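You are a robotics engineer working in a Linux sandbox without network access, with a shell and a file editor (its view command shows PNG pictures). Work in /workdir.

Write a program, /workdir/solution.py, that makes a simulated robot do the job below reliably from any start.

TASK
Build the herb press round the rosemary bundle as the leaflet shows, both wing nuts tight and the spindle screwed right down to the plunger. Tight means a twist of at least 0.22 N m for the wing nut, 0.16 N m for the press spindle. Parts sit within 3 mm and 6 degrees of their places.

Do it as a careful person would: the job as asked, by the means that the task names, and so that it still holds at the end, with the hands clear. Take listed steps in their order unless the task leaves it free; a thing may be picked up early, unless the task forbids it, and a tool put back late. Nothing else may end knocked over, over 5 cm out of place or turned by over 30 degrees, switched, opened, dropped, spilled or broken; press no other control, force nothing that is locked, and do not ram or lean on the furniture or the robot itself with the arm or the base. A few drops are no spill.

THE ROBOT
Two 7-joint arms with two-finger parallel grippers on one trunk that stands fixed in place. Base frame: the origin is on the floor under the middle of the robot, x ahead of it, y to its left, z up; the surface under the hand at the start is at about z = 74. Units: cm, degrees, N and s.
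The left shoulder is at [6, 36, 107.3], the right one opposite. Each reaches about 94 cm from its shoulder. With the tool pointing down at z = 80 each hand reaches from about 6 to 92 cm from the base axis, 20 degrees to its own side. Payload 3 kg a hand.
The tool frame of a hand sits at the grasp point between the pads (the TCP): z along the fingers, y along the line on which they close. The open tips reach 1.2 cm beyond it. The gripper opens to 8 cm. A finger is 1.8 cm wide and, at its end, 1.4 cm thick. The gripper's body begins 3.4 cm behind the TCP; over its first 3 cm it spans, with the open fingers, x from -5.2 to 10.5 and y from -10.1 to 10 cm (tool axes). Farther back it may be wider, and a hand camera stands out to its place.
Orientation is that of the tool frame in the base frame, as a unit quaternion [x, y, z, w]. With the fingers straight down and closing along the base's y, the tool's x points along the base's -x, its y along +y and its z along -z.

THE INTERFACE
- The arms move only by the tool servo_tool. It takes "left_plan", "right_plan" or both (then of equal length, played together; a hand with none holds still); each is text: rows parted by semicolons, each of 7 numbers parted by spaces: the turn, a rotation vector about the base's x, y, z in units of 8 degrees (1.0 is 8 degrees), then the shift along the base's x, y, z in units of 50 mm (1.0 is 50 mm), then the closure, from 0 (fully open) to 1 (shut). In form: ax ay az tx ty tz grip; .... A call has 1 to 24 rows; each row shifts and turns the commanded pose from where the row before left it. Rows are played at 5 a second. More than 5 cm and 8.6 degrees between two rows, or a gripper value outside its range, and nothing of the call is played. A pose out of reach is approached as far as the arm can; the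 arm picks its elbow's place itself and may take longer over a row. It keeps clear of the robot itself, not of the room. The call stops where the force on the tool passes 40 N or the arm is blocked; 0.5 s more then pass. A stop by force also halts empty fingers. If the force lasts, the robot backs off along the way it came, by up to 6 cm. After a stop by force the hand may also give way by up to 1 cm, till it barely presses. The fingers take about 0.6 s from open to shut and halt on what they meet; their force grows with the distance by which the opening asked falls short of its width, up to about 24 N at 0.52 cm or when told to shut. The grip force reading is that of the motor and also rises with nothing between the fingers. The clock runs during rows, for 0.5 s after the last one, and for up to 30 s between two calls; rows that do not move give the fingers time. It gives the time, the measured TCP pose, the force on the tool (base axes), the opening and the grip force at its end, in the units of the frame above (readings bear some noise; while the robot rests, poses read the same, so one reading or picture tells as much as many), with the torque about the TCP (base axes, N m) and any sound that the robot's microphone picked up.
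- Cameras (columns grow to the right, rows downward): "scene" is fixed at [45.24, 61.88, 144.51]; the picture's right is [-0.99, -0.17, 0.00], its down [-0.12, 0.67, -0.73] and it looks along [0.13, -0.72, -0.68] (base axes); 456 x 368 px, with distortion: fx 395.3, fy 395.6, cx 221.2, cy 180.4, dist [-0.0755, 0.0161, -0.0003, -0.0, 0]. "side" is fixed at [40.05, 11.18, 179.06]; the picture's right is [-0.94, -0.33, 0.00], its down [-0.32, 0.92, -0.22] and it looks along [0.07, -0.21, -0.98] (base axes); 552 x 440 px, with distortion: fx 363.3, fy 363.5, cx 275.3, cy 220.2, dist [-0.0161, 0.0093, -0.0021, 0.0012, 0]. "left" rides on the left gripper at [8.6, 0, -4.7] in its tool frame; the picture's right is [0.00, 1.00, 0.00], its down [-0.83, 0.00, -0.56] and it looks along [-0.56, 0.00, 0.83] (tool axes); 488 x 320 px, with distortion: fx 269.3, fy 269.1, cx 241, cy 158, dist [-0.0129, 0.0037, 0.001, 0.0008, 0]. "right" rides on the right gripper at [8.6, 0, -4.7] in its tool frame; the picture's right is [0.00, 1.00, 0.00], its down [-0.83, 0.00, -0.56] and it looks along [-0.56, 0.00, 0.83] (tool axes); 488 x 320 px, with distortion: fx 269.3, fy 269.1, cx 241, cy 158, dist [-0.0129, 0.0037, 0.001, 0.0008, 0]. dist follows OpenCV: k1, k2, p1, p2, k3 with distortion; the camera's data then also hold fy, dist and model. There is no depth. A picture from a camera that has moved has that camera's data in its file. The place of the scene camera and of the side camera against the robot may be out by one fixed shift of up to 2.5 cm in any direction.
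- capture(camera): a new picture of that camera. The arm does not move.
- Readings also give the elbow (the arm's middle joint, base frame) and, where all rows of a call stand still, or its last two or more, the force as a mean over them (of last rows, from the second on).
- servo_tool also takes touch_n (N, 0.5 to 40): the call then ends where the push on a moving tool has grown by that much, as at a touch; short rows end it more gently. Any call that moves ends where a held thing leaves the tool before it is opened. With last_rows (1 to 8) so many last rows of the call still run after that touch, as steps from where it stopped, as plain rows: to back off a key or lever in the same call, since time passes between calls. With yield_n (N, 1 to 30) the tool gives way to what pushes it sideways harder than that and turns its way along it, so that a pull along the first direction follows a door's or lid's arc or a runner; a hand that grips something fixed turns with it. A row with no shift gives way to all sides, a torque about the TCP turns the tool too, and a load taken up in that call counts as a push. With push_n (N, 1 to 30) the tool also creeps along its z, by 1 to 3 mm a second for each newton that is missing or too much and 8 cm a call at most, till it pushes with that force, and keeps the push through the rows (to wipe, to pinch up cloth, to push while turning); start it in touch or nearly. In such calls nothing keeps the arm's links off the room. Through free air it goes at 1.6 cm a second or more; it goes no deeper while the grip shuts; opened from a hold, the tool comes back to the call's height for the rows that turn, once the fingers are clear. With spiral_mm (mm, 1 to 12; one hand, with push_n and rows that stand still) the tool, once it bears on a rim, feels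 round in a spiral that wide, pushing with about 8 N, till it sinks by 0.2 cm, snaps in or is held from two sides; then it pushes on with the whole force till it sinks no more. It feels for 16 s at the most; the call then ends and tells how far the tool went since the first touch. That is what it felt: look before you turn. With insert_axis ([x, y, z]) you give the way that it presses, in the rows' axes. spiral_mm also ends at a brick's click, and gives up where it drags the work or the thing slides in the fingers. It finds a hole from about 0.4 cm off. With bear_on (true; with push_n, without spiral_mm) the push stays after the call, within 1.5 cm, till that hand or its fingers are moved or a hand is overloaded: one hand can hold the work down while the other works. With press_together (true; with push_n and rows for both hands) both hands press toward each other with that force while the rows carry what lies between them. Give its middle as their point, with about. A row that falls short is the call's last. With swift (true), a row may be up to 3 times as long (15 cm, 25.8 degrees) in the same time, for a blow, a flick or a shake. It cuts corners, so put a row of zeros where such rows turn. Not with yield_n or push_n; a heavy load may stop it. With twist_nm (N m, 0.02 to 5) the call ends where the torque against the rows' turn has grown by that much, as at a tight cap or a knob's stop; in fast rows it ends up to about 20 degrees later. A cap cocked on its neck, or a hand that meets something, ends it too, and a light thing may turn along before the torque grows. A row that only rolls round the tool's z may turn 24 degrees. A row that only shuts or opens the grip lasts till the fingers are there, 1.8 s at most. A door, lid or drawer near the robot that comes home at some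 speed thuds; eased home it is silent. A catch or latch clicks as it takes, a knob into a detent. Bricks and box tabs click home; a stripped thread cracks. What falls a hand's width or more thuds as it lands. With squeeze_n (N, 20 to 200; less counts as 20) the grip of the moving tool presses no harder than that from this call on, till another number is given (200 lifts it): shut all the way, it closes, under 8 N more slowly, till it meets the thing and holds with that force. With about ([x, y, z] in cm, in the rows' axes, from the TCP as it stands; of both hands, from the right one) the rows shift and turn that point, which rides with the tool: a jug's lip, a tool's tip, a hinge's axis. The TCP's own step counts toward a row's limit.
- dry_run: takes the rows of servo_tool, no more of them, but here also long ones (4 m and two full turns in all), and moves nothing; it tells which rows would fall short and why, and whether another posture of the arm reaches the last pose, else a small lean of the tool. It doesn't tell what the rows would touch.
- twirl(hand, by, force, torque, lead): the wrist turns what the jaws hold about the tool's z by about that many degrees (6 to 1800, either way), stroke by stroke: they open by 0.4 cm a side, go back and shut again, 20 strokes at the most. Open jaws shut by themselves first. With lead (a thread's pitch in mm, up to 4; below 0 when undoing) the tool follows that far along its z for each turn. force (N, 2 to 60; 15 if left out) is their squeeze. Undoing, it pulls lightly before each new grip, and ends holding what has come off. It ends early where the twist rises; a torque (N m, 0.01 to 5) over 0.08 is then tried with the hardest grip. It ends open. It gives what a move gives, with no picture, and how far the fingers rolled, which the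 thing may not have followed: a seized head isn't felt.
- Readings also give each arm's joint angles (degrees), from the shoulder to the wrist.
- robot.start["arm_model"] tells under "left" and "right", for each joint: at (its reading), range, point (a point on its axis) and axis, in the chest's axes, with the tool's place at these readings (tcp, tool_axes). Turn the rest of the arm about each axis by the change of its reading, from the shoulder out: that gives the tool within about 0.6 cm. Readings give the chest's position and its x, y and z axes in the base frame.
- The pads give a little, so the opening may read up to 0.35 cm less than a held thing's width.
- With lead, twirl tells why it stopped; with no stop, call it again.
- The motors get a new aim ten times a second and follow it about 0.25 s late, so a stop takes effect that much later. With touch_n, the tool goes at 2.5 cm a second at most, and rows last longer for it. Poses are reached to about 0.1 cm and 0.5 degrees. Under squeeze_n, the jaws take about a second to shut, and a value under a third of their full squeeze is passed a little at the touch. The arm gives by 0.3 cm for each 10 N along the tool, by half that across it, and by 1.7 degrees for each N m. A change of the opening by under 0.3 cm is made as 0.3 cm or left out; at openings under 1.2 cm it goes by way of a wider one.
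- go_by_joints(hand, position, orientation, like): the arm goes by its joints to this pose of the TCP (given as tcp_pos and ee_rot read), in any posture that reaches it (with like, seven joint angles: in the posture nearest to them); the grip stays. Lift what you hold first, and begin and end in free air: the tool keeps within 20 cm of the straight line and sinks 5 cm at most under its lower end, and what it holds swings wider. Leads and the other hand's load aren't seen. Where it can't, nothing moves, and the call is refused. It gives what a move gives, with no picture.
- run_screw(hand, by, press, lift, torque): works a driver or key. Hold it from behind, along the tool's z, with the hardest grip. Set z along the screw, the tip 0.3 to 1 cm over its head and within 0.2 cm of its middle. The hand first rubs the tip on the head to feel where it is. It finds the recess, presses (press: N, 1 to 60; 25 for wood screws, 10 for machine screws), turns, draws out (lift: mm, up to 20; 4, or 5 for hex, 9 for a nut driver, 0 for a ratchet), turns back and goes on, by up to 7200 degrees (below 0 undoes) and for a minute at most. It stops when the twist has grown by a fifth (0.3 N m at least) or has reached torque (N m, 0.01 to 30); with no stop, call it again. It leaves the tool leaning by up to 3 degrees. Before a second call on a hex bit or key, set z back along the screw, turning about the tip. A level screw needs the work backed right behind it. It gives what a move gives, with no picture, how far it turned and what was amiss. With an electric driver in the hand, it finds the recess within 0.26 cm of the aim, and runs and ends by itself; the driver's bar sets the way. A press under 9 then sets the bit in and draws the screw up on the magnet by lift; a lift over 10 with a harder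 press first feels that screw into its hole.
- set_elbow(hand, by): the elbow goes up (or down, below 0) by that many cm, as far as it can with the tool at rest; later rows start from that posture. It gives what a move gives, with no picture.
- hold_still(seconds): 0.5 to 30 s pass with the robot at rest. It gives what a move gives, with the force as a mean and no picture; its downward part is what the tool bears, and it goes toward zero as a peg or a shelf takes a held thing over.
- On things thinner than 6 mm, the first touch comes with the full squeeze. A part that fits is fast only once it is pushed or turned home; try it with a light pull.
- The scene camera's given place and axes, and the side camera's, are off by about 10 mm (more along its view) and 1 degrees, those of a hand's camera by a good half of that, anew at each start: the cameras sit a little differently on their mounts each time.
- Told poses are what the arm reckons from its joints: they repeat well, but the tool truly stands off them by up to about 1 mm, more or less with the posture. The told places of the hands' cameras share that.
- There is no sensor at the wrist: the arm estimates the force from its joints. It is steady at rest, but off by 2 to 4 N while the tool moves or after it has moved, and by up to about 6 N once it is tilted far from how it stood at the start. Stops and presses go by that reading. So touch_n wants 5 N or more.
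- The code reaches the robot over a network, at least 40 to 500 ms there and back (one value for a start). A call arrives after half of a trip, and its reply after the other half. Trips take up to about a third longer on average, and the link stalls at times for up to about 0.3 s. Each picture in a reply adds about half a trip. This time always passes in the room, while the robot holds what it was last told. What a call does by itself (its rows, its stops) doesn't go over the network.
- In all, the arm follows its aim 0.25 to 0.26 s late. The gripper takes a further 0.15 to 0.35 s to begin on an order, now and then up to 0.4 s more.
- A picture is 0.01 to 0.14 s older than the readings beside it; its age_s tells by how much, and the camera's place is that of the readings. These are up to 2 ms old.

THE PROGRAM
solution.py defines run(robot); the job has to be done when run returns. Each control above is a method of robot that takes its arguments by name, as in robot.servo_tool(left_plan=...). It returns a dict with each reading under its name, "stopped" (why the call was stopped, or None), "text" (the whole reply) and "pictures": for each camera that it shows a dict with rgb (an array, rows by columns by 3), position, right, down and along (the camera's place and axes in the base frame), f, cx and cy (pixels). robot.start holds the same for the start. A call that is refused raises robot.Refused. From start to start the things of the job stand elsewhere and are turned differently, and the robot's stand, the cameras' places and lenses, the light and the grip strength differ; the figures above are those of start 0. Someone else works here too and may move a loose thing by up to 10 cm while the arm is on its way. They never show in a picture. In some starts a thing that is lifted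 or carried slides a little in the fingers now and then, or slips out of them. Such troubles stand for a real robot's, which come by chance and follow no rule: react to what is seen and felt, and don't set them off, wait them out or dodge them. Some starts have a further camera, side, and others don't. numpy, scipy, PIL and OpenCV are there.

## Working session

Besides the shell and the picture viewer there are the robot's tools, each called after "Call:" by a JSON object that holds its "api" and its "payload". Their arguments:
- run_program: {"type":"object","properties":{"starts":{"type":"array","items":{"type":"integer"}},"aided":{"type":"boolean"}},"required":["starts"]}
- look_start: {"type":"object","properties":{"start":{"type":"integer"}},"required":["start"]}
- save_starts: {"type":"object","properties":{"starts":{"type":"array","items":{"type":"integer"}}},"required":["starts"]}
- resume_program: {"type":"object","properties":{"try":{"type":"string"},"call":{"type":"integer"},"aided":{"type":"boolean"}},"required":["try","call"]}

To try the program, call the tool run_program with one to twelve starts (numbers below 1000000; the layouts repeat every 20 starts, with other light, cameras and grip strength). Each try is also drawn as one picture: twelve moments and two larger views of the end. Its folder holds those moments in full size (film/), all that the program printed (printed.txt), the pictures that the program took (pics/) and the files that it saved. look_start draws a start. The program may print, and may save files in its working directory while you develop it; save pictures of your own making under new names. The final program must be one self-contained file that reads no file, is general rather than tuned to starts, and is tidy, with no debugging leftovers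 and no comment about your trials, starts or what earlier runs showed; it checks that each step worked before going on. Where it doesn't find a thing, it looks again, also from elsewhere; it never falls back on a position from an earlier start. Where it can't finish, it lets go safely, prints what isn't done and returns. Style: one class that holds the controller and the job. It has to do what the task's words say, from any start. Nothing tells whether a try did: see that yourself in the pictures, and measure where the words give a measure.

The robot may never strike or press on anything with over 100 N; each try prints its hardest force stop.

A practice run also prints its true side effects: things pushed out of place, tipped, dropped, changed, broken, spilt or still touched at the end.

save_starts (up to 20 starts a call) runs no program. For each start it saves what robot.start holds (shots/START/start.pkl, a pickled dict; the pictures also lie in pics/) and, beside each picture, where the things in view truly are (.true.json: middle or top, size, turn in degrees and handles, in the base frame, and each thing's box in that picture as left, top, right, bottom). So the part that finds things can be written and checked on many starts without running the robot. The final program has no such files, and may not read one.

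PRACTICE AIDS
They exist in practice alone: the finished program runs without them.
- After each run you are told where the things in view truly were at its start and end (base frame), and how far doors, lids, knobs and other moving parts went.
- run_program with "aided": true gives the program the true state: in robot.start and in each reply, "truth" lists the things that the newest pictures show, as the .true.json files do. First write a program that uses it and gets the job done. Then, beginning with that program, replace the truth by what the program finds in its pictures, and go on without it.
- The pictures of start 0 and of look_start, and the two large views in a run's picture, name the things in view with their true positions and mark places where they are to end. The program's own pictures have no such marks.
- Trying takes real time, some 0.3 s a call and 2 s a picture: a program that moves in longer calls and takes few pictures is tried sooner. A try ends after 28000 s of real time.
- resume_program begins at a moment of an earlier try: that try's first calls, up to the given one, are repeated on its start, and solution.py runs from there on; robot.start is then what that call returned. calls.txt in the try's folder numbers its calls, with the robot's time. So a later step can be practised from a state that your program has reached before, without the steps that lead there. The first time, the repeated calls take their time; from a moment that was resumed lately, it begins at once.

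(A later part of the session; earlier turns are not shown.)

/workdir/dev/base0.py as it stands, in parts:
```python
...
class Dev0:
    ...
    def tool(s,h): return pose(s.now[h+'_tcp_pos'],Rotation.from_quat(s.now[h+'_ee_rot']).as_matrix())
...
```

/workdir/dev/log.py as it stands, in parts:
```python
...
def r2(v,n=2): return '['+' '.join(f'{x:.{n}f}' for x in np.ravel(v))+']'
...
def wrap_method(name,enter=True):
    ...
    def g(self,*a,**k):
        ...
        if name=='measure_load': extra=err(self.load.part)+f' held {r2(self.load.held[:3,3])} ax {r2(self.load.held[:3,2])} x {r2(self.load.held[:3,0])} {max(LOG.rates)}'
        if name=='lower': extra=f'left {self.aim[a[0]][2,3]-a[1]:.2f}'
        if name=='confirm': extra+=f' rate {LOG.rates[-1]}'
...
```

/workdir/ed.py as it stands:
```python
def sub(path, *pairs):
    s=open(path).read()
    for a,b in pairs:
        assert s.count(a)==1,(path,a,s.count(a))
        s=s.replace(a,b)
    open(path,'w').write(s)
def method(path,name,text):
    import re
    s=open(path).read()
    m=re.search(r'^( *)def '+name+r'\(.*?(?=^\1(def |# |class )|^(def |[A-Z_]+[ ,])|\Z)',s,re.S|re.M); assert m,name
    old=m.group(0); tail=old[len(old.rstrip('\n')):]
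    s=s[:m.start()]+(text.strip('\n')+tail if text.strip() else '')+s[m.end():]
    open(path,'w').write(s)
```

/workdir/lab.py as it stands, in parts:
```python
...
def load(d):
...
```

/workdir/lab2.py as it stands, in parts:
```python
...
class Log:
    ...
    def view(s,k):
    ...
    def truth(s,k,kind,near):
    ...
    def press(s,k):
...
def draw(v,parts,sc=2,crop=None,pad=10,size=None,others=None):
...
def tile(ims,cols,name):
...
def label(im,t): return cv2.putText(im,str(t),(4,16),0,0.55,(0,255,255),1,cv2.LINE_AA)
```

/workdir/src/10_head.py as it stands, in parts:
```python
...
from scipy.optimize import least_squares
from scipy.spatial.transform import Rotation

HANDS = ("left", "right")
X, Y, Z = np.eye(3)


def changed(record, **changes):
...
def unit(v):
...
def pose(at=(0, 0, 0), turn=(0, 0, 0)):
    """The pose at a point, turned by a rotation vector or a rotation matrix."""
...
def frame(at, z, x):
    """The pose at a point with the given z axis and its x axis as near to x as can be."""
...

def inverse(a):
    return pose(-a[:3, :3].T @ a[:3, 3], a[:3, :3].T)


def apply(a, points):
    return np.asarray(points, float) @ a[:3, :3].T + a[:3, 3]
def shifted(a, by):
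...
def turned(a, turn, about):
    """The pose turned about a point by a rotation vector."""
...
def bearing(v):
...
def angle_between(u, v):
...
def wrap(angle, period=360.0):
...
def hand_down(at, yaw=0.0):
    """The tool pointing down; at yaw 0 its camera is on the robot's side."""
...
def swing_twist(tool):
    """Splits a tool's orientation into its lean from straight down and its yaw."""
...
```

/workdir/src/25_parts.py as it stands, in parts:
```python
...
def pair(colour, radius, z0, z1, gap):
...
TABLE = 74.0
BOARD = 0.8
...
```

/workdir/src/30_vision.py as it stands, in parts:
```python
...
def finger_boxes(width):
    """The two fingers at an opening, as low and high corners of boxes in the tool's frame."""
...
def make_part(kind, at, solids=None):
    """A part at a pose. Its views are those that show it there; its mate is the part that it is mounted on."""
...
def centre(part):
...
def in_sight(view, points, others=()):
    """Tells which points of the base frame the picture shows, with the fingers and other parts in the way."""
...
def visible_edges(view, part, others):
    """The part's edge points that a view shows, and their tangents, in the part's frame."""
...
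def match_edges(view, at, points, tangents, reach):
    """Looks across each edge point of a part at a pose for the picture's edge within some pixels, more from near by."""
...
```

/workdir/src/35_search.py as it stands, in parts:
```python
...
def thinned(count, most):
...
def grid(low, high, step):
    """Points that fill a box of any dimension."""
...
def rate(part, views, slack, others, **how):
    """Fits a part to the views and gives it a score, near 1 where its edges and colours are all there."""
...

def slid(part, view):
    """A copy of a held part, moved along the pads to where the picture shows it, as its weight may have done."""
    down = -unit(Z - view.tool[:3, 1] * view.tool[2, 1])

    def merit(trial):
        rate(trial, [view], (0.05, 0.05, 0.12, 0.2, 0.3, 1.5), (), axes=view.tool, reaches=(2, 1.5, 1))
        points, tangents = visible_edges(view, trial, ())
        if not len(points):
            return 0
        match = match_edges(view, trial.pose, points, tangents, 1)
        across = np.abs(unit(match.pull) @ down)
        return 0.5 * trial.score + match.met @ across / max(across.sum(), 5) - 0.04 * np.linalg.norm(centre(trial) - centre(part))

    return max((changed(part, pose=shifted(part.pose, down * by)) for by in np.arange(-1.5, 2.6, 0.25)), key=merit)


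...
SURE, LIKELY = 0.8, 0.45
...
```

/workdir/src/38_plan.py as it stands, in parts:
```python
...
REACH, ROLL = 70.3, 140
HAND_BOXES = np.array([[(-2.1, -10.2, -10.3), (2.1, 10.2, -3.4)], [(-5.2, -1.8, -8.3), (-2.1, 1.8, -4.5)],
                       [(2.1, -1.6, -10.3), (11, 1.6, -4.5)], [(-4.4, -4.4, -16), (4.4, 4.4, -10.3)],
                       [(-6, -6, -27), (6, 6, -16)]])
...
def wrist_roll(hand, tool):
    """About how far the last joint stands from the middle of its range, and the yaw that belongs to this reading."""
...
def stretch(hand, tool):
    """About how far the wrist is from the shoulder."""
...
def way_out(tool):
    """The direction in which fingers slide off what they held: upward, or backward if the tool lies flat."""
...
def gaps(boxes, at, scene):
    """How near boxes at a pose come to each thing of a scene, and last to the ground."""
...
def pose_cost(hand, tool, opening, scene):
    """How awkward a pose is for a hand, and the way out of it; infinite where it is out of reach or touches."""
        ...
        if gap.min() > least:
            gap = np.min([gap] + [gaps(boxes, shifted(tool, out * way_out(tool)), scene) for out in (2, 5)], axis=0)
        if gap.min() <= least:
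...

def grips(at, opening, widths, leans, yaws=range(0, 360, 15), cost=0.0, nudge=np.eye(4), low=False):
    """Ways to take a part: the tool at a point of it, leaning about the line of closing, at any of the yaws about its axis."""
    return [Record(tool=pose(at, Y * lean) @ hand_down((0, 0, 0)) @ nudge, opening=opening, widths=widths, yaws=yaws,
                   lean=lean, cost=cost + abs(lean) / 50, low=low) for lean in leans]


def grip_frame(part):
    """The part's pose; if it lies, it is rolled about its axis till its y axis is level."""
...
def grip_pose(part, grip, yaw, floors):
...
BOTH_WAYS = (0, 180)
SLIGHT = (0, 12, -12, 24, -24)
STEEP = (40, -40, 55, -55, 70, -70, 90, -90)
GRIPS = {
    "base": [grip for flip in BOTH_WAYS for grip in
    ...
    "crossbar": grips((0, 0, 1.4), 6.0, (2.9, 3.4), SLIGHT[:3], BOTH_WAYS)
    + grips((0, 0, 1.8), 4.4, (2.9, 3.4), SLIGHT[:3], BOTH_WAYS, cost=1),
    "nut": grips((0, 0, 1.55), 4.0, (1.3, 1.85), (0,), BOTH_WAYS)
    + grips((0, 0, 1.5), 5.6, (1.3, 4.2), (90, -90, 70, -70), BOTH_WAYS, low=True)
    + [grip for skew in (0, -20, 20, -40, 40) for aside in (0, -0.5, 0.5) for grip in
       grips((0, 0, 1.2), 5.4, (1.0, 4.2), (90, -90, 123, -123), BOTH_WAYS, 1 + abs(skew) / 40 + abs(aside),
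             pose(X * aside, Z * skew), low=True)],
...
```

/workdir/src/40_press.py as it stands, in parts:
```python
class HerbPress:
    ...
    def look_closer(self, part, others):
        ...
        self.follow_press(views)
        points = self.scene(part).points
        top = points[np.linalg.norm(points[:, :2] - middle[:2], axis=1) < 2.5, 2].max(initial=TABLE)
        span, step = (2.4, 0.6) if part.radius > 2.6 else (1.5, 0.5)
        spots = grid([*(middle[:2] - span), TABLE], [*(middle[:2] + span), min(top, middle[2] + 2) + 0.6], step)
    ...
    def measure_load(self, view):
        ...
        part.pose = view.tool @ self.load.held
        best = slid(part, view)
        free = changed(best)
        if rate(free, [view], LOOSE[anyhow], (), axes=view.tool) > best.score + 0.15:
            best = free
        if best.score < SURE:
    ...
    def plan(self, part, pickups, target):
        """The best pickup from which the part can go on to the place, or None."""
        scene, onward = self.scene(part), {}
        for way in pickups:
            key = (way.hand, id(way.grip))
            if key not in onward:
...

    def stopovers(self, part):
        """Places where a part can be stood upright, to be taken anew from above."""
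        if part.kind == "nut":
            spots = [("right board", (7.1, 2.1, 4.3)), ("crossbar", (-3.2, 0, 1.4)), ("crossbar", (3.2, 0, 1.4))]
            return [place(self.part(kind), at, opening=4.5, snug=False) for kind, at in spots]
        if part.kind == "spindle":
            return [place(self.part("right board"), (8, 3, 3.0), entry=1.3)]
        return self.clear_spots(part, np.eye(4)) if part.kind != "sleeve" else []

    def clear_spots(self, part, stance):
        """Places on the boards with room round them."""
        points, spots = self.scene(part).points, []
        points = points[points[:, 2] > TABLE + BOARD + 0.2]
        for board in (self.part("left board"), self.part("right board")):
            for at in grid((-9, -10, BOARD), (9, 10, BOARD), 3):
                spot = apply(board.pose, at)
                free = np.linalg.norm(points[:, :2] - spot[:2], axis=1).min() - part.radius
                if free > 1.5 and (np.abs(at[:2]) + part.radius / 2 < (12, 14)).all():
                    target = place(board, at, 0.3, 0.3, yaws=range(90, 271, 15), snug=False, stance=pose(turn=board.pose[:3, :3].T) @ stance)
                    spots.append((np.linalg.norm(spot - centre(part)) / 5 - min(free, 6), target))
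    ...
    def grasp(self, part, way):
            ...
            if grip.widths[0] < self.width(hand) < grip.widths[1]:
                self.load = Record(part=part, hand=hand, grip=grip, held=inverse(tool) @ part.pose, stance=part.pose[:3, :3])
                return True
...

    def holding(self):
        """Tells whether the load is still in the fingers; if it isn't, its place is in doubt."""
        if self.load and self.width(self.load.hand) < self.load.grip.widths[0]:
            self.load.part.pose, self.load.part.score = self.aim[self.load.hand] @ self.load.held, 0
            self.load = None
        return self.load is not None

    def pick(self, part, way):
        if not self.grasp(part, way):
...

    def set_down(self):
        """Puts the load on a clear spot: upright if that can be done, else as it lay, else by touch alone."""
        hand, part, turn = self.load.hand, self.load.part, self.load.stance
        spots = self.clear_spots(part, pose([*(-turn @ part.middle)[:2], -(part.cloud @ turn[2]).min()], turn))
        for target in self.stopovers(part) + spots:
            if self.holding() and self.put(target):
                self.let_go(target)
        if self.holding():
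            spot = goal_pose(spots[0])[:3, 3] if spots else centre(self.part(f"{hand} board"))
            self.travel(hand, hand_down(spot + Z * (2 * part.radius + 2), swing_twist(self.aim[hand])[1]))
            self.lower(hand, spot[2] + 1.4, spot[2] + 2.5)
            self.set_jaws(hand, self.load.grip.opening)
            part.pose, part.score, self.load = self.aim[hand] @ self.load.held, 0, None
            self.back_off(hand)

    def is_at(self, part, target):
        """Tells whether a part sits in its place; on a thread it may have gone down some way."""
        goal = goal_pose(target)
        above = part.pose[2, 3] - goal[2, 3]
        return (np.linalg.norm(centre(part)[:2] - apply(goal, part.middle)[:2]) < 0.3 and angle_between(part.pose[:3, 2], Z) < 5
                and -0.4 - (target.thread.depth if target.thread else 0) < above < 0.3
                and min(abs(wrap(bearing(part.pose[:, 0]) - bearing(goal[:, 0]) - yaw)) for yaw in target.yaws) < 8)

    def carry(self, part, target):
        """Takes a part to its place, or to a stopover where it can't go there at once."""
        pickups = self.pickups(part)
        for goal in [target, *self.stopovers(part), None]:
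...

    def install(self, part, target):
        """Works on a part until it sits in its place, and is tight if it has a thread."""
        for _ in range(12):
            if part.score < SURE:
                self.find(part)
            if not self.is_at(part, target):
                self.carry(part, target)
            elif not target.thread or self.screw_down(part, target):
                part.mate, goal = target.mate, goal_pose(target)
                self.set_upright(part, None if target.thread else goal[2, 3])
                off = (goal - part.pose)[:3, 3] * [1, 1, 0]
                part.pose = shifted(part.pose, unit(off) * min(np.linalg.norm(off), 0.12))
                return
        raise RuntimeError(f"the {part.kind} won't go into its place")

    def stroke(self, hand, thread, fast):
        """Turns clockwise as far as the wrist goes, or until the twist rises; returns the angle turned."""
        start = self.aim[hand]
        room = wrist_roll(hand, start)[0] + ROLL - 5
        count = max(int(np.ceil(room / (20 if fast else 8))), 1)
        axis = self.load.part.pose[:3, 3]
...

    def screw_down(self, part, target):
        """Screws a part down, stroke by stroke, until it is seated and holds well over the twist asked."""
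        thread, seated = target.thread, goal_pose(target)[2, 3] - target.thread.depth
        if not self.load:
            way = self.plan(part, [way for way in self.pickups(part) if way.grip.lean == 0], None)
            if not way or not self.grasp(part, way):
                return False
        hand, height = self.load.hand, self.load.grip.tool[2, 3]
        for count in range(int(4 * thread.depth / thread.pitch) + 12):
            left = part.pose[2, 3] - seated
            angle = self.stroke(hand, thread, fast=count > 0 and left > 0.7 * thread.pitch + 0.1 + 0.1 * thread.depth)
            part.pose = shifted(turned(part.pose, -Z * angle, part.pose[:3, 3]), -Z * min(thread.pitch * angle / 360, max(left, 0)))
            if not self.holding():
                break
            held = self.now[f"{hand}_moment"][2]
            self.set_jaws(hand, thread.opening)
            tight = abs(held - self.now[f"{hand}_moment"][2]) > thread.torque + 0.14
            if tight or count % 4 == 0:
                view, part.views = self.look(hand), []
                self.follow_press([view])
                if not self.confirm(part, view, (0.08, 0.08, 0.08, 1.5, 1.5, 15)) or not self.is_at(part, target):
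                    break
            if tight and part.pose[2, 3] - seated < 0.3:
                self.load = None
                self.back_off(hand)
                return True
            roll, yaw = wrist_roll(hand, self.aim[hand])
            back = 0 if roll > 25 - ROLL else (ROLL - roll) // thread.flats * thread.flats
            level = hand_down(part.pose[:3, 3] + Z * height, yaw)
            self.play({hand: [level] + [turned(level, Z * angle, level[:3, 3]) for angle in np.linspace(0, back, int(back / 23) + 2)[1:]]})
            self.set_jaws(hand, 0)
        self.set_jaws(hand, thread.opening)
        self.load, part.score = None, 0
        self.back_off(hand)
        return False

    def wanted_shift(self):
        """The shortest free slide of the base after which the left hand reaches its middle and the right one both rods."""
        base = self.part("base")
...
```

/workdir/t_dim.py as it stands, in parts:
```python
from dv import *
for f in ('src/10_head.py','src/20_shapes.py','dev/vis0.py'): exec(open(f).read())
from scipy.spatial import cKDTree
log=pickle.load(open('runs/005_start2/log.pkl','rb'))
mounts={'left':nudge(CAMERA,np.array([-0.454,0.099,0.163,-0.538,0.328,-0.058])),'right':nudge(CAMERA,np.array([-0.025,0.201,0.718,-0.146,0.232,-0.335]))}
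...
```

```bash
cd /workdir && python - <<'E'
from ed import *
sub('src/10_head.py',('''def inverse(a):
    return pose(-a[:3, :3].T @ a[:3, 3], a[:3, :3].T)


''',''),('X, Y, Z = np.eye(3)\n','X, Y, Z = np.eye(3)\ninverse = np.linalg.inv\n'))
E
cat > t13.py <<'E'
from lab2 import *
L=Log('017_start19'); ims=[]
for k in (37,38):
    v=L.view(k); held=L.raw[37]['held'][1]
    for dz in (0,-0.2,-1.0):
        p=make_part('tube',v.tool@pose(-Z*-dz)@held)
        s=rate(p,[v],(0.05,0.05,0.12,0.2,0.3,1.5),(),axes=v.tool,reaches=(2,1.5,1))
        t=L.truth(k,'tube',centre(p))
        print(k,dz,round(s,2),centre(p)-t['centre'])
        ims.append(label(draw(v,[p],3,crop=p,size=420),f'{k} {dz}'))
tile(ims,3,'a')
E
python t13.py
```

```text
37 0 0.81 [ 0.02 -0.05 -0.15]
37 -0.2 0.99 [ 0.03 -0.03 -0.09]
37 -1.0 0.98 [-0.02  0.25  0.75]
38 0 1.0 [ 0.08 -0.04 -0.05]
38 -0.2 1.05 [ 0.08 -0.05 -0.01]
38 -1.0 0.97 [ 0.03 -0.02  0.82]
```

View /workdir/v/a.png

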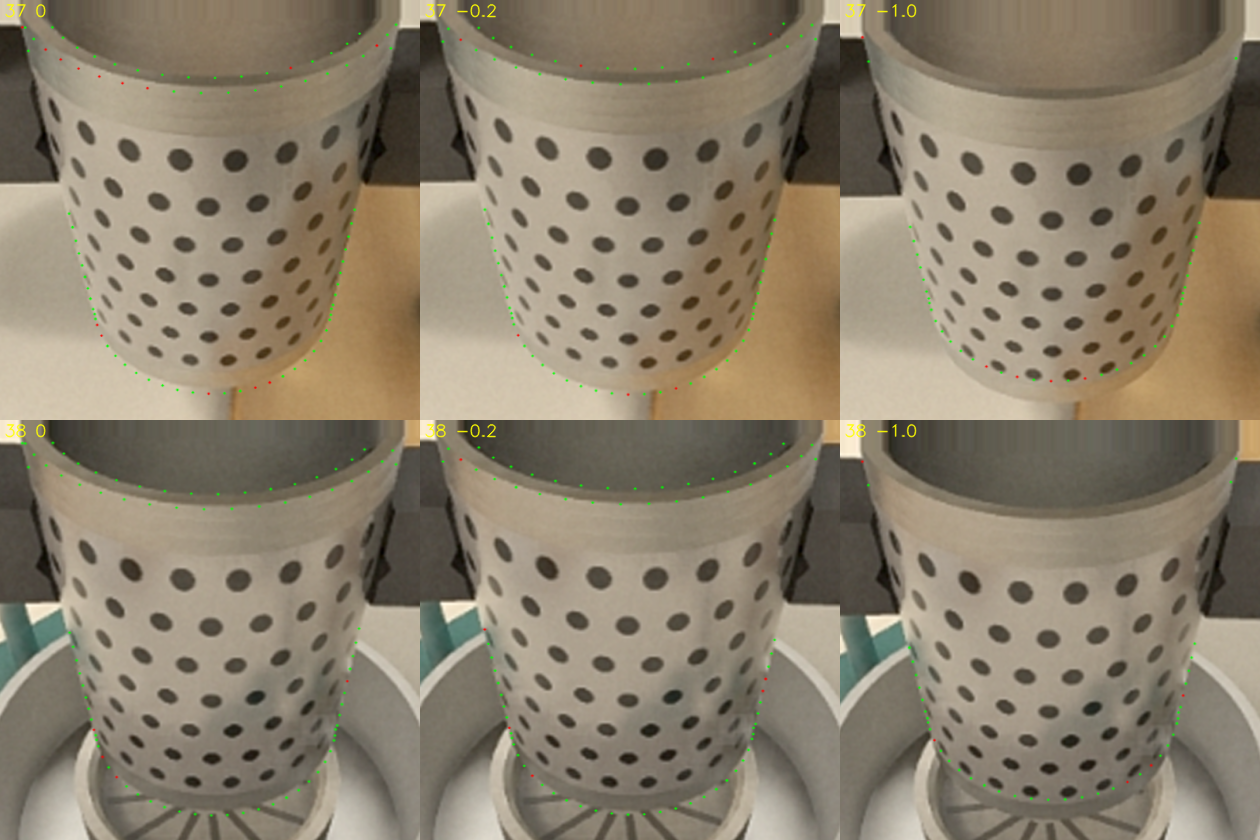

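```bash
cd /workdir && python - <<'E'
from ed import *
method('src/35_search.py','slid','''
def slid(part, view):
    """A copy of a held part, moved along the pads to where the picture shows it, as its weight or a touch may have done."""
    down, trials = -unit(Z - view.tool[:3, 1] * view.tool[2, 1]), []
    for by in np.arange(-1.0, 2.6, 0.25):
        trial = changed(part, pose=shifted(part.pose, down * by))
        rate(trial, [view], (0.05, 0.05, 0.12, 0.2, 0.3, 1.5), (), axes=view.tool, reaches=(2, 1.5, 1))
        points, tangents = visible_edges(view, trial, ())
        if len(points):
            match = match_edges(view, trial.pose, points, tangents, 1)
            across = np.abs(unit(match.pull) @ down)
            trials.append((trial, (match.met - 0.3) @ across, across.sum(), 0.04 * by if by > 0 else -0.15 * by))
    most = max([5] + [count for _, _, count, _ in trials])
    return max(trials, key=lambda t: 0.5 * t[0].score + t[1] / most - t[3], default=[changed(part, score=0)])[0]
''')
sub('src/40_press.py',('''        best = slid(part, view)
        free = changed(best)
''','''        best = changed(part, score=0) if anyhow else slid(part, view)
        free = changed(best)
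'''))
E
cat > t14.py <<'E'
from lab2 import *
import sys
rows=[]
for run in sys.argv[1:]:
  for d in sorted(glob.glob('runs/'+run)):
    L=Log(os.path.basename(d)); prev=None
    for k,l in enumerate(L.raw):
        if not l['held'] or l['width']<0.1: prev=None; continue
        kind,held=l['held']
        if kind=='base' or (kind in('nut','spindle') and l['width']>4.9): continue
        v=L.view(k)
        if prev and prev[0]==kind and prev[2]==k-1: held=prev[1]
        p=L.press(k); part=make_part(kind,v.tool@held); c0=centre(part)
        t=L.truth(k,kind,c0)
        if t is None: continue
        p.load=Record(part=part,held=held.copy(),grip=Record(low=kind=='nut' and l['width']>2),hand=l['hand'])
        t0=time.time(); ok=p.measure_load(v); prev=(kind,p.load.held,k)
        e0=c0-t['centre']; e1=centre(part)-t['centre']
        rows.append(np.linalg.norm(e1))
        if np.linalg.norm(e0)>0.25 or np.linalg.norm(e1)>0.25 or not ok: print(os.path.basename(d),k,kind,ok,'prior',e0,'after',e1,'tilt %.1f/%s'%(angle_between(part.pose[:3,2],Z),t['tilt']),'%.1fs'%(time.time()-t0))
print(len(rows),np.percentile(rows,[50,90,99]))
E
time python t14.py '016_*' '017_*'
```

```text
016_start0 45 sleeve True prior [ 0.07  0.13 -1.76] after [ 0.04  0.13 -1.25] tilt 0.3/0 0.1s
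016_start0 48 sleeve True prior [ 0.07  0.12 -3.07] after [ 0.07  0.11 -2.29] tilt 0.2/0 0.1s
016_start0 49 sleeve True prior [-0.03  0.05 -2.31] after [-0.03  0.05 -2.31] tilt 2.9/3 0.1s
016_start0 52 sleeve True prior [-0.14 -0.15  1.43] after [-0.1  -0.12  0.12] tilt 0.1/2 0.1s
016_start0 54 sleeve True prior [-0.05  0.09 -0.32] after [-0.06  0.07 -0.02] tilt 4.9/1 0.1s
016_start2 65 nut False prior [-1.02 -0.33  0.33] after [-1.02 -0.33  0.33] tilt 91.1/106 0.1s
016_start5 36 plunger True prior [-0.04 -0.11  1.01] after [-0.01 -0.17  0.01] tilt 0.1/0 0.1s
016_start5 53 crossbar True prior [ 0.09 -0.11  0.39] after [ 0.06 -0.08  0.02] tilt 0.4/0 0.1s
016_start5 62 crossbar True prior [0.02 0.03 0.5 ] after [0.06 0.   0.06] tilt 0.2/0 0.1s
017_start11 76 nut True prior [0.   0.11 0.01] after [0.05 0.26 0.14] tilt 88.1/90 0.0s
017_start11 82 nut True prior [-0.12 -0.02  0.24] after [-0.12 -0.02  0.24] tilt 2.1/0 0.0s
017_start11 84 nut True prior [-0.18 -0.05  0.17] after [-0.18 -0.05  0.17] tilt 1.9/0 0.0s
017_start19 54 bundle False prior [ 3.08 -2.4  12.14] after [ 3.08 -2.4  12.14] tilt 0.2/90 0.1s
017_start2 52 nut True prior [0.08 0.01 0.05] after [-0.26  0.26  0.08] tilt 89.3/90 0.0s
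017_start2 53 nut True prior [ 0.1  -0.03  0.33] after [ 0.1  -0.03  0.33] tilt 0.2/1 0.0s
017_start2 75 nut True prior [ 0.08 -0.02 -0.02] after [-0.19  0.19  0.06] tilt 89.2/90 0.0s
017_start2 76 nut True prior [ 0.01 -0.09  0.32] after [ 0.01 -0.09  0.32] tilt 0.5/1 0.0s
017_start4 53 nut True prior [ 0.05 -0.03  0.13] after [-0.13  0.31  0.18] tilt 90.0/90 0.0s
017_start4 54 nut True prior [ 0.02 -0.16  0.38] after [ 0.02 -0.16  0.38] tilt 1.0/1 0.0s
017_start7 70 crossbar True prior [-0.09 -0.01  0.4 ] after [-0.07 -0.    0.04] tilt 0.3/0 0.1s
017_start7 76 nut True prior [2.29 2.27 6.06] after [2.5  2.87 6.77] tilt 123.6/122 0.7s
017_start7 95 nut True prior [0.1  0.07 0.12] after [-0.02  0.06  0.56] tilt 127.7/90 0.7s
017_start7 96 nut True prior [-0.12  0.03  0.49] after [-0.05 -0.04  0.81] tilt 127.3/90 0.7s
216 [0.11 0.22 2.31]
real	0m34.773s
user	0m34.008s
sys	0m0.851s
```

```bash
cd /workdir && python - <<'E'
from ed import *
method('src/35_search.py','slid','''
def slid(part, view, slides):
    """A copy of a held part, moved down the pads by the one of the slides that the picture shows best."""
    down, trials = -unit(Z - view.tool[:3, 1] * view.tool[2, 1]), []
    for by in slides:
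        trial = changed(part, pose=shifted(part.pose, down * by))
        rate(trial, [view], (0.05, 0.05, 0.12, 0.2, 0.3, 1.5), (), axes=view.tool, reaches=(2, 1.5, 1))
        points, tangents = visible_edges(view, trial, ())
        if len(points):
            match = match_edges(view, trial.pose, points, tangents, 1)
            across = np.abs(unit(match.pull) @ down)
            trials.append((trial, (match.met - 0.3) @ across, across.sum(), 0.04 * by if by > 0 else -0.15 * by))
    most = max([5] + [count for _, _, count, _ in trials])
    return max(trials, key=lambda t: 0.5 * t[0].score + t[1] / most - t[3], default=[changed(part, score=0)])[0]
''')
sub('src/40_press.py',('''changed(part, score=0) if anyhow else slid(part, view)''','''slid(part, view, [0] if anyhow else np.arange(-1, 2.6, 0.25))'''),
('''> best.score + 0.15:
            best = free''','''> best.score + 0.15 and best.score < 1:
            best = free'''))
E
time python t14.py  '017_*'
```

```text
017_start19 54 bundle False prior [ 3.08 -2.4  12.14] after [ 3.08 -2.4  12.14] tilt 0.2/90 0.1s
017_start7 70 crossbar True prior [-0.09 -0.01  0.4 ] after [-0.07 -0.    0.04] tilt 0.3/0 0.1s
017_start7 76 nut True prior [2.29 2.27 6.06] after [2.5  2.87 6.77] tilt 123.6/122 0.7s
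148 [0.1  0.17 4.2 ]
real	0m22.439s
user	0m22.027s
sys	0m0.568s
```

```bash
cd /workdir && python - <<'E'
from lab2 import *
L=Log('017_start7')
for k in (75,76): print(L.raw[k]['width'],L.raw[k]['t'],L.raw[k]['n'],[t for t in L.raw[k]['truth'] if 'nut' in t['name']])
ims=[draw(L.view(k),[],1) for k in (75,76)]
tile(ims,2,'a')
E
sed -n 255,268p runs/017_start7/calls.txt | cut -c1-200; grep -n -A8 'view75' runs/017_start7/out.txt | cut -c1-250
```

```text
5.57 416.9 258 [{'name': 'wing nut', 'centre': [65.5, -12.7, 75.6], 'size': [4.0, 1.7, 2.2], 'yaw': -63.0, 'tilt': 83, 'foot_top_z': [73.4, 77.7]}, {'name': 'wing nut', 'centre': [68.6, -18.9, 75.6], 'size': [4.0, 1.7, 2.2], 'yaw': 124.0, 'tilt': 90, 'foot_top_z': [74.2, 77.0]}]
2.83 423.2 263 [{'name': 'wing nut', 'centre': [65.5, -12.7, 75.6], 'size': [4.0, 1.7, 2.2], 'yaw': -63.0, 'tilt': 83, 'foot_top_z': [73.4, 77.7]}, {'name': 'wing nut', 'centre': [66.3, -21.2, 75.6], 'size': [4.0, 1.7, 2.2], 'yaw': 138.0, 'tilt': 122, 'foot_top_z': [74.2, 76.9]}]
255 413.4 s dry_run
256 413.5 s dry_run
257 416.9 s servo_tool
258 417.0 s capture
259 417.9 s servo_tool
260 420.4 s servo_tool
261 421.6 s servo_tool
262 423.2 s servo_tool
263 423.3 s capture
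264 424.6 s servo_tool
265 429.4 s servo_tool
266 430.6 s servo_tool
267 432.2 s servo_tool
268 436.1 s servo_tool
305:    - confirm nut [68.57 -18.93 75.60] tilt 90.1 sc 1.00 ERR [-0.03 -0.03 -0.00] ttilt 90 yaw 124/124 view75 = True nut [68.57 -18.93 75.60] tilt 90.1 sc 1.00 ERR [-0.03 -0.03 -0.00] ttilt 90 yaw 124/124 rate 1.07
306-    . 259 r1  p=[68.89, -18.7, 80.81] F=[0.6, -0.7, 1.4] M=-0.11 w=5.57 g=0.0 q7=7.6  
307-    . 260 r9 {'touch_n': 9} p=[68.88, -18.73, 76.24] F=[1.2, -0.1, -0.2] M=-0.12 w=5.57 g=0.1 q7=7.6  
308-    . 261 r1 {'squeeze_n': 200} p=[68.88, -18.73, 76.27] F=[1.3, -0.1, -0.3] M=-0.13 w=3.72 g=41.7 q7=7.7  
309-  < grasp = True 
310-  - measure_load view76 = True nut [68.80 -18.33 82.37] tilt 123.6 sc 1.00 ERR [2.50 2.87 6.77] ttilt 122 yaw -20/138 held [0.69 1.07 -0.42] ax [-0.70 -0.63 0.33] x [-0.02 -0.44 -0.90] 0.47
311-  > put on crossbar [-3.2 0.0 1.4] t=423.2 n=263
312-  < put = False 
313-  > set_down t=423.2 n=263
```

View /workdir/v/a.png

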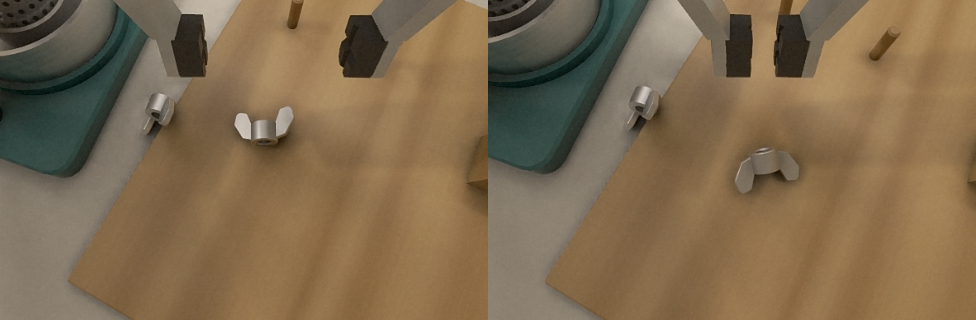

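```bash
cd /workdir && grep -h "squeeze_n': 20}" runs/017_start*/out.txt | cut -c1-150 | head -5
python - <<'E'
from ed import *
P='src/40_press.py'
sub('src/10_head.py',('from scipy.spatial.transform','from scipy.spatial import cKDTree\nfrom scipy.spatial.transform'))
method(P,'holding','''
    def holding(self):
        """Tells whether the load is still in the fingers; if it isn't, its place is in doubt."""
        load = self.load
        if load and (self.width(load.hand) < load.grip.widths[0] or self.now[f"{load.hand}_finger_force"] < 6):
            load.part.pose, load.part.score, self.load = self.aim[load.hand] @ load.held, 0, None
        return self.load is not None
''')
method(P,'stopovers','''
    def stopovers(self, part):
        """Places where a part can be put to be taken anew: upright, or a lying nut with its wings toward the robot."""
        stand = self.part("right board")
        if part.kind == "spindle":
            return [place(stand, (8, 3, 3.0), entry=1.3)]
        if part.kind != "nut":
            return self.clear_spots(part, grip_frame(part, Z)[:3, :3])[:3] if part.kind != "sleeve" else []
        targets, scene = [place(stand, (7.1, 2.1, 4.3), opening=5.0, snug=False)], self.scene(part)

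        def handy(at):
            tool = grip_pose(changed(part, pose=at), RAISING_GRIP, 0, scene.floors)
            return abs(wrist_roll("right", tool)[0]) < 100 and pose_cost("right", tool, RAISING_GRIP.opening, scene) < 0.8

        for target in self.clear_spots(part, grip_frame(part, part.pose[:3, 2] * [1, 1, 0])[:3, :3]) if part.pose[2, 2] < 0.7 else []:
            target.yaws = [yaw for yaw in target.yaws if len(targets) < 4 and handy(goal_pose(target, yaw))]
            targets += [target] if target.yaws else []
        return targets
''')
sub(P,('grip_frame(part, Z)[:3, :3]','frame((0, 0, 0), Z, part.pose[:3, 0 if abs(part.pose[2, 0]) < 0.7 else 1])'),
 ('grip_frame(part, part.pose[:3, 2] * [1, 1, 0])[:3, :3]) if part.pose[2, 2] < 0.7 else []:','lying) if part.pose[2, 2] < 0.7 else []:'),
 ('''        def handy(at):''','''        lying = frame((0, 0, 0), part.pose[:3, 2] * [1, 1, 0], part.pose[:3, 0])

        def handy(at):'''),
 ('self.scene(part)\n\n        lying','self.scene(part)\n        lying'))
method(P,'clear_spots','''
    def clear_spots(self, part, like, yaws=range(0, 360, 15)):
        """Places on the boards with room round the part, turned like a pose and then by any of the yaws, the best first."""
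        points, turn, spots = self.scene(part).points, like[:3, :3], []
        tall = cKDTree(points[points[:, 2] > TABLE + BOARD + 0.2, :2])
        outline = part.cloud[thinned(len(part.cloud), 60)]
        for board in (self.part("left board"), self.part("right board")):
            stance = pose(turn=board.pose[:3, :3].T) @ pose([*(-turn @ part.middle)[:2], -(part.cloud @ turn[2]).min()], turn)
            spreads = np.array([apply(pose(turn=Z * yaw) @ stance, outline) for yaw in yaws])
            for at in grid((-10, -12, BOARD), (10, 12, BOARD), 2.5):
                room = tall.query(apply(board.pose, spreads + at)[..., :2], distance_upper_bound=8)[0].min(axis=1)
                room *= (np.abs(spreads + at)[..., :2] < board.solids[0].outline.max(axis=0) - 0.3).all(axis=(1, 2)) + 1e-9
                free = [yaw for yaw, gap in zip(yaws, room) if gap > 1.5]
                if free:
                    far = np.linalg.norm(apply(board.pose, at) - centre(part)) / 5
                    spots.append((far - min(room.max(), 5), place(board, at, 0.3, 0.3, yaws=free, snug=False, stance=stance)))
        return [spot for _, spot in sorted(spots, key=lambda pair: pair[0])]
''')
sub(P,('''room = tall.query(apply(board.pose, spreads + at)[..., :2], distance_upper_bound=8)[0].min(axis=1)
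                room *= (np.abs(spreads + at)[..., :2] < board.solids[0].outline.max(axis=0) - 0.3).all(axis=(1, 2)) + 1e-9''',
'''room = tall.query(apply(board.pose, spreads + at)[..., :2], distance_upper_bound=5)[0].min(axis=1).clip(max=5)
                room *= (np.abs(spreads + at)[..., :2] < board.solids[0].outline.max(axis=0) - 0.3).all(axis=(1, 2))'''),
('far - min(room.max(), 5)','far - room.max()'))
method(P,'set_down','''
    def set_down(self):
        """Puts the load on a clear spot: at a stopover if that can be done, else turned as it hangs, else by touch alone."""
        hand, part = self.load.hand, self.load.part
        part.pose = shifted(self.load.taken, (self.aim[hand] - self.load.taken)[:3, 3]) @ self.load.held
        spots = self.clear_spots(part, part.pose, range(60, 301, 15))[:3] + self.clear_spots(part, part.pose)[:2]
        for target in ([] if self.load.grip.rough else self.stopovers(part)) + spots:
            if self.holding() and self.put(target):
                self.let_go(target)
        if self.holding():
            spot = goal_pose(spots[0])[:3, 3] if spots else centre(self.part(f"{hand} board"))
            self.travel(hand, hand_down(spot + Z * (2 * part.radius + 2), swing_twist(self.aim[hand])[1]))
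            self.lower(hand, spot[2] + 1.4, spot[2] + 2.5)
            self.set_jaws(hand, self.load.grip.opening)
            part.pose, part.score, self.load = self.aim[hand] @ self.load.held, 0, None
            self.back_off(hand)
''')
sub(P,('held=inverse(tool) @ part.pose, stance=part.pose[:3, :3])','held=inverse(tool) @ part.pose, taken=tool)'),
('''        scene, onward = self.scene(part), {}
        for way in pickups:''','''        scene, onward = self.scene(part), {}
        pickups = [way for way in pickups if not (target and way.grip.rough)]
        for way in pickups:'''))
method(P,'is_at','''
    def is_at(self, part, target):
        """Tells whether a part sits in its place; one on a thread may still lean, or may have gone down some way."""
        goal = goal_pose(target)
        aside, above = np.linalg.norm((part.pose - goal)[:2, 3]), (part.pose - goal)[2, 3]
        lean = angle_between(part.pose[:3, 2], Z)
        if target.thread:
            return aside < 0.6 and lean < 15 and -0.4 - target.thread.depth < above < 0.5
        askew = min(abs(wrap(bearing(part.pose[:, 0]) - bearing(goal[:, 0]) - yaw)) for yaw in target.yaws)
        return aside < 0.3 and lean < 5 and -0.4 < above < 0.3 and askew < 8
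''')
method(P,'install','''
    def install(self, part, target):
        """Works on a part until it sits in its place, and is seated and tight if it has a thread."""
        tight, depth = not target.thread, target.thread.depth if target.thread else 0
        for _ in range(14):
            if part.score < SURE:
                self.find(part)
            goal = goal_pose(target, above=-depth)
            if not self.is_at(part, target):
                self.carry(part, target)
            elif not tight or (part.pose - goal)[2, 3] > 0.3:
                tight = self.screw_down(part, target)
            else:
                part.mate = target.mate
                self.set_upright(part, goal[2, 3])
                off = (goal - part.pose)[:3, 3] * [1, 1, 0]
                part.pose = shifted(part.pose, unit(off) * min(np.linalg.norm(off), 0.12))
                return
        raise RuntimeError(f"the {part.kind} won't go into its place")
''')
method(P,'stroke','''
    def stroke(self, thread, angle, step, **options):
        """Turns the load clockwise by an angle, or to where the wrist's range ends; tells whether nothing stopped it."""
        hand, part = self.load.hand, self.load.part
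        start, axis = self.aim[hand], part.pose[:3, 3]
        angle = np.clip(wrist_roll(hand, start)[0] + ROLL - 5, 0, angle)
        angles = np.linspace(0, angle, int(angle / step) + 2)[1:]
        self.play({hand: [shifted(turned(start, -Z * a, axis), -Z * 1.3 * thread.pitch * a / 360) for a in angles]}, **options)
        angle = wrist_roll(hand, start)[0] - wrist_roll(hand, self.aim[hand])[0]
        part.pose = shifted(part.pose, -Z * thread.pitch * angle / 360)
        return not self.now["stopped"]

    def wrench(self, hand):
        """The force on a hand, and the torque about the upright."""
        return np.array([*self.now[f"{hand}_ft_force"], self.now[f"{hand}_moment"][2]])
''')
method(P,'screw_down','''
    def screw_down(self, part, target):
        """Screws a part down, stroke by stroke; tells whether it has borne well over the twist asked."""
        thread, seated, tight = target.thread, goal_pose(target)[2, 3] - target.thread.depth, False
        if not self.load:
            way = self.plan(part, [way for way in self.pickups(part) if way.grip.lean == 0], None)
            if not way or not self.grasp(part, way):
                return False
        hand, height = self.load.hand, self.load.grip.tool[2, 3]
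        self.move(hand, hand_down(part.pose[:3, 3] + Z * height, swing_twist(self.aim[hand])[1]), 0.3)
        idle = self.wrench(hand)
        for count in range(int(3 * thread.depth / thread.pitch) + 8):
            fast = count > 0 and part.pose[2, 3] - seated > 0.7 * thread.pitch + 0.1 + 0.1 * thread.depth
            if not self.stroke(thread, 360, 20 if fast else 8, twist_nm=0.55 if fast else thread.torque + 0.2):
                for _ in range(6):
                    self.stroke(thread, 5, 8)
                    if (self.wrench(hand) - idle)[3] > thread.torque + 0.25:
                        break
            if not self.holding():
                break
            strained = self.wrench(hand)
            self.set_jaws(hand, thread.opening)
            strain = strained - self.wrench(hand)
            tight = strain[3] > thread.torque + 0.12
            if tight:
                break
            part.pose = shifted(part.pose, [*np.clip(0.012 * strain[:2], -0.15, 0.15), max(seated - part.pose[2, 3], 0)])
            roll, yaw = wrist_roll(hand, self.aim[hand])
            back = 0 if roll > 45 - ROLL else (ROLL - roll) // thread.flats * thread.flats
            level = hand_down(part.pose[:3, 3] + Z * height, yaw)
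            self.play({hand: [level] + [turned(level, Z * a, level[:3, 3]) for a in np.linspace(0, back, int(back / 23) + 2)[1:]]})
            idle = self.wrench(hand)
            self.set_jaws(hand, 0)
        self.set_jaws(hand, thread.opening)
        self.load, part.score = None, 0
        self.back_off(hand)
        return tight
''')
G='src/38_plan.py'
sub(G,('nudge=np.eye(4), low=False):','nudge=np.eye(4), low=False, rough=False):'),
('''at any of the yaws about its axis."""''','''at any of the yaws about its axis.

    A low grip is made with the fingertips at the ground; after a rough one the part has to be put down and taken anew.
    """'''),
('low=low) for lean','low=low, rough=rough) for lean'),
('''    + grips((0, 0, 1.8), 4.4, (2.9, 3.4), SLIGHT[:3], BOTH_WAYS, cost=1),''','''    + grips((0, 0, 1.8), 4.4, (2.9, 3.4), SLIGHT[:3], BOTH_WAYS, cost=1)
    + [grip for roll in (15, -15, 30, -30) for grip in
       grips((0, 0, 1.0), 5.0, (1.2, 3.8), SLIGHT[:3], BOTH_WAYS, 2 + abs(roll) / 30, pose(turn=X * roll), low=True, rough=True)],'''),
('''    + grips((0, 0, 1.5), 5.6, (1.3, 4.2), (90, -90, 70, -70), BOTH_WAYS, low=True)
''','''    + [RAISING_GRIP] + grips((0, 0, 1.4), 5.6, (1.3, 4.2), (90, -90, 106, -106, 123, -123), BOTH_WAYS, low=True)
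'''),
('''(90, -90, 123, -123), BOTH_WAYS, 1 + abs(skew) / 40 + abs(aside),''','''(90, -90, 123, -123), BOTH_WAYS, 2 + abs(skew) / 20 + abs(aside),'''),
('GRIPS = {','RAISING_GRIP = grips((0, 0, 1.4), 5.6, (1.3, 4.2), (70,), (0,), low=True)[0]\nGRIPS = {'),
('''            gap = np.min([gap] + [gaps(boxes, shifted(tool, out * way_out(tool)), scene) for out in (2, 5)], axis=0)''',
'''            shifts = [out * way_out(tool) + up * Z for out, up in ((2, 0), (5, 0), (7, 2.5), (7, 7), (7, 11))]
            gap = np.min([gap] + [gaps(boxes, shifted(tool, shift), scene) for shift in shifts], axis=0)'''))
sub('dev/log.py',("if name=='lower':","if name=='stroke': extra=r2(self.load.part.pose[:3,3])\n        if name=='lower':"))
E
cat > t15.py <<'E'
from lab2 import *
def tl(h,T):
    l,y=swing_twist(T); return f'{h[0]} {r2(T[:3,3],1)} lean {np.linalg.norm(l):.0f} roll {wrist_roll(h,T)[0]:.0f} str {stretch(h,T):.0f}'
def show(p,part,target):
    t0=time.time(); pk=p.pickups(part); t1=time.time(); st=p.stopovers(part); t2=time.time()
    for i,g in enumerate([target,*st,None]):
        w=p.plan(part,pk,g)
        if w: break
    print(part.kind,r2(centre(part),1),'tilt %.0f'%angle_between(part.pose[:3,2],Z),'axis %.0f'%bearing(part.pose[:,2]),len(pk),'goal',i,len(st),w and (tl(w.hand,w.tool),w.grip.lean,round(w.cost,1),w.grip.rough),g and r2(g.offset[:3,3],1),g and list(g.yaws)[:30] if i>1 else '','%.1f %.1f %.1f s'%(t1-t0,t2-t1,time.time()-t2))
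    return w
if __name__=='__main__':
  for run in sys.argv[1:]:
   for d in sorted(glob.glob('runs/'+run)):
    L=Log(os.path.basename(d)); print(d)
    ks=[k for k,l in enumerate(L.raw) if any(kind=='crossbar' and m for kind,_,m in l['parts'])]
    k=ks[3] if len(ks)>3 else len(L.raw)-1
    p=L.press(k); p.working='right'
    T={kind:t for _,kind,t in p.steps()}
    for part in p.parts:
        if part.kind in('nut','spindle','crossbar') and not part.mate: show(p,part,T[part.kind])
E
python t15.py '017_*'
```

```text
    . 93 l1 {'squeeze_n': 20} p=[69.13, 28.7, 78.61] F=[0.1, 0.1, -1.4] M=0.03 w=4.12 g=18.8 q7=-36.9  
    . 98 l1 {'squeeze_n': 20} p=[70.64, 26.89, 78.71] F=[1.1, -1.3, 1.0] M=0.24 w=4.1 g=19.0 q7=-26.8  
    . 225 l1 {'squeeze_n': 20} p=[66.56, 40.51, 78.65] F=[-0.1, 0.7, 1.0] M=0.0 w=4.09 g=18.2 q7=-24.4  
    . 239 l1 {'squeeze_n': 20} p=[66.45, 40.69, 78.75] F=[-0.3, 0.9, 2.0] M=-0.1 w=4.06 g=17.9 q7=-18.5  
    . 257 l1 {'squeeze_n': 20} p=[58.94, 16.78, 76.17] F=[-0.3, 0.6, 1.5] M=-0.1 w=4.03 g=17.2 q7=-30.3  
runs/017_start11
spindle [69.6 -35.4 76.3] tilt 75 axis 11 16 goal 0 1 ('r [70.0 -35.3 76.9] lean 0 roll -35 str 56', -75, np.float64(3.0), False) [0.0 0.0 1.6]  0.1 0.0 0.7 s
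nut [59.4 -30.7 75.6] tilt 90 axis 57 19 goal 2 4 ('r [59.6 -30.5 76.0] lean 0 roll 7 str 46', -90, np.float64(3.4), False) [2.5 -4.5 0.8] [105, 120, 135, 150] 0.2 0.4 0.5 s
nut [53.5 -23.5 75.6] tilt 89 axis 76 40 goal 2 4 ('r [53.6 -23.2 76.0] lean 1 roll 16 str 42', -90, np.float64(2.6), False) [-7.5 -4.5 0.8] [75, 105, 135, 150, 180] 0.3 0.3 1.1 s
runs/017_start16
crossbar [49.5 -16.2 75.5] tilt 27 axis 173 12 goal 4 3 ('r [49.5 -16.2 76.0] lean 12 roll 9 str 38', 0, np.float64(2.5), True) None None 0.1 0.1 0.0 s
spindle [68.7 -36.7 76.3] tilt 76 axis 33 0 goal 2 1 None None None 0.1 0.0 0.0 s
nut [63.9 -18.2 75.6] tilt 88 axis -20 45 goal 1 4 ('r [64.2 -18.4 76.3] lean 18 roll 105 str 58', 70, np.float64(2.3), False) [7.1 2.1 4.3]  0.4 0.3 0.7 s
nut [59.9 -32.0 75.6] tilt 90 axis 28 18 goal 2 4 ('r [60.2 -31.9 76.0] lean 0 roll -21 str 47', -90, np.float64(3.4), False) [7.5 -4.5 0.8] [135, 165, 195] 0.2 0.3 0.5 s
runs/017_start19
spindle [64.6 -34.7 75.9] tilt 83 axis -142 12 goal 0 1 ('r [64.2 -35.0 76.5] lean 7 roll -11 str 52', 90, np.float64(2.8), False) [0.0 0.0 1.6]  0.1 0.0 0.4 s
nut [62.0 -37.7 75.1] tilt 74 axis 84 24 goal 2 4 ('r [62.0 -37.4 75.4] lean 16 roll -128 str 49', 90, np.float64(3.6), False) [10.0 -9.5 0.8] [105, 120] 0.2 0.3 0.5 s
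nut [54.9 -6.4 74.7] tilt 129 axis -89 8 goal 2 4 ('l [54.9 -6.6 75.5] lean 23 roll 9 str 63', -106, np.float64(3.0), False) [-10.0 -9.5 0.8] [0, 15, 45, 60, 270, 285, 300, 315, 330, 345] 0.3 0.3 0.4 s
runs/017_start2
spindle [72.3 -31.4 75.9] tilt 83 axis -5 40 goal 0 1 ('r [72.7 -31.4 76.5] lean 7 roll -55 str 57', -90, np.float64(2.5), False) [0.0 0.0 1.6]  0.3 0.0 1.5 s
nut [54.4 -18.4 75.6] tilt 89 axis 143 57 goal 1 4 ('r [54.1 -18.2 76.3] lean 19 roll -114 str 41', 70, np.float64(2.4), False) [7.1 2.1 4.3]  0.4 0.3 0.7 s
nut [56.0 -29.5 75.7] tilt 90 axis 140 37 goal 1 4 ('r [55.7 -29.3 76.3] lean 20 roll -103 str 39', 70, np.float64(2.3), False) [7.1 2.1 4.3]  0.3 0.4 0.6 s
runs/017_start4
spindle [73.1 -53.0 76.2] tilt 72 axis 70 20 goal 0 1 ('r [72.9 -53.6 76.5] lean 18 roll 52 str 61', -90, np.float64(3.1), False) [0.0 0.0 1.6]  0.2 0.0 0.9 s
nut [67.0 -43.3 75.6] tilt 89 axis 118 33 goal 1 4 ('r [66.8 -43.0 76.3] lean 19 roll -112 str 51', 70, np.float64(2.7), False) [7.1 2.1 4.3]  0.3 0.3 0.5 s
nut [62.6 -29.5 75.6] tilt 89 axis -25 37 goal 2 4 ('r [62.9 -29.6 76.3] lean 34 roll 91 str 43', 123, np.float64(2.9), False) [-10.0 -4.5 0.8] [180, 195, 255, 270, 285] 0.3 0.2 1.1 s
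runs/017_start7
spindle [76.7 -37.1 76.4] tilt 77 axis 22 0 goal 2 1 None None None 0.1 0.0 0.0 s
nut [65.4 -12.7 75.6] tilt 81 axis -161 0 goal 5 4 None None None 0.1 0.3 0.0 s
nut [68.6 -18.9 75.6] tilt 90 axis 33 23 goal 2 4 ('r [68.8 -18.8 76.0] lean 0 roll -27 str 57', -90, np.float64(2.7), False) [-5.0 -2.0 0.8] [120, 225, 240] 0.2 0.3 0.5 s
```

```bash
cd /workdir && cat > t16.py <<'E'
from lab2 import *
from collections import Counter
def why(p,part):
    scene=p.scene(); names=[q.kind for q in p.parts]+['leaflet','ground']; C=Counter()
    for hand in ('right',):
        for grip in GRIPS[part.kind]:
            for yaw in grip.yaws:
                tool=grip_pose(part,grip,yaw,p.floors())
                roll=wrist_roll(hand,tool)[0]
                if tool[2,2]>0.1: continue
                if abs(roll)>ROLL or stretch(hand,tool)>REACH: C['reach']+=1; continue
                a=gaps(HAND_BOXES,tool,scene); b=gaps(finger_boxes(grip.opening),tool,scene)
                r=tuple(['H:'+names[i] for i in np.nonzero(a<=0.4)[0]]+['F:'+names[i] for i in np.nonzero(b<=0.02)[0]])
                C[r]+=1
    print(part.kind,r2(centre(part)),C.most_common(12))
if __name__=='__main__':
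  ims=[]
  for run,kind,i in (('017_start16','spindle',0),('017_start7','spindle',0),('017_start7','nut',0)):
    L=Log(run)
    ks=[k for k,l in enumerate(L.raw) if any(kind=='crossbar' and m for kind,_,m in l['parts'])]
    k=ks[3] if len(ks)>3 else len(L.raw)-1
    p=L.press(k); part=[q for q in p.parts if q.kind==kind][i]; why(p,part)
    for kk in sorted(range(len(L.raw)),key=lambda j:np.linalg.norm(np.array(L.raw[j]['pic']['position'])-centre(part))+100*(not in_sight(L.view(j),centre(part)[None])[0]) if j<=k else 1e3)[:1]:
        ims.append(draw(L.view(kk),[part],3,crop=part,pad=60,size=450))
  tile(ims,3,'a')
E
python t16.py
```

```text
spindle [68.73 -36.70 76.34] [('reach', 30), (('F:right board',), 20), (('F:right board', 'F:ground'), 4)]
spindle [76.67 -37.13 76.41] [('reach', 30), (('F:right board',), 22), (('F:right board', 'F:ground'), 2)]
nut [65.45 -12.70 75.55] [('reach', 38), (('H:bundle', 'H:plunger', 'H:tube', 'H:crossbar', 'F:base', 'F:ground'), 8), (('H:pan', 'H:disc', 'H:bundle', 'H:plunger', 'H:tube', 'F:ground'), 4), (('H:crossbar',), 3), (('H:base', 'H:right board', 'H:sleeve', 'H:ground', 'F:base', 'F:right board', 'F:ground'), 2), (('H:bundle', 'H:plunger', 'H:tube', 'H:sleeve', 'H:crossbar', 'F:base', 'F:ground'), 2), (('H:pan', 'H:bundle', 'H:plunger', 'H:tube', 'H:crossbar', 'F:base', 'F:ground'), 2), (('H:plunger', 'H:tube', 'H:sleeve', 'H:crossbar', 'F:base', 'F:ground'), 2), (('H:bundle', 'H:plunger', 'H:tube', 'H:crossbar', 'F:ground'), 2), (('H:pan', 'H:disc', 'H:bundle', 'H:plunger', 'H:tube', 'F:right board', 'F:ground'), 2), (('H:base', 'H:sleeve', 'H:crossbar', 'F:base', 'F:ground'), 1), (('H:sleeve', 'H:crossbar'), 1)]
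```

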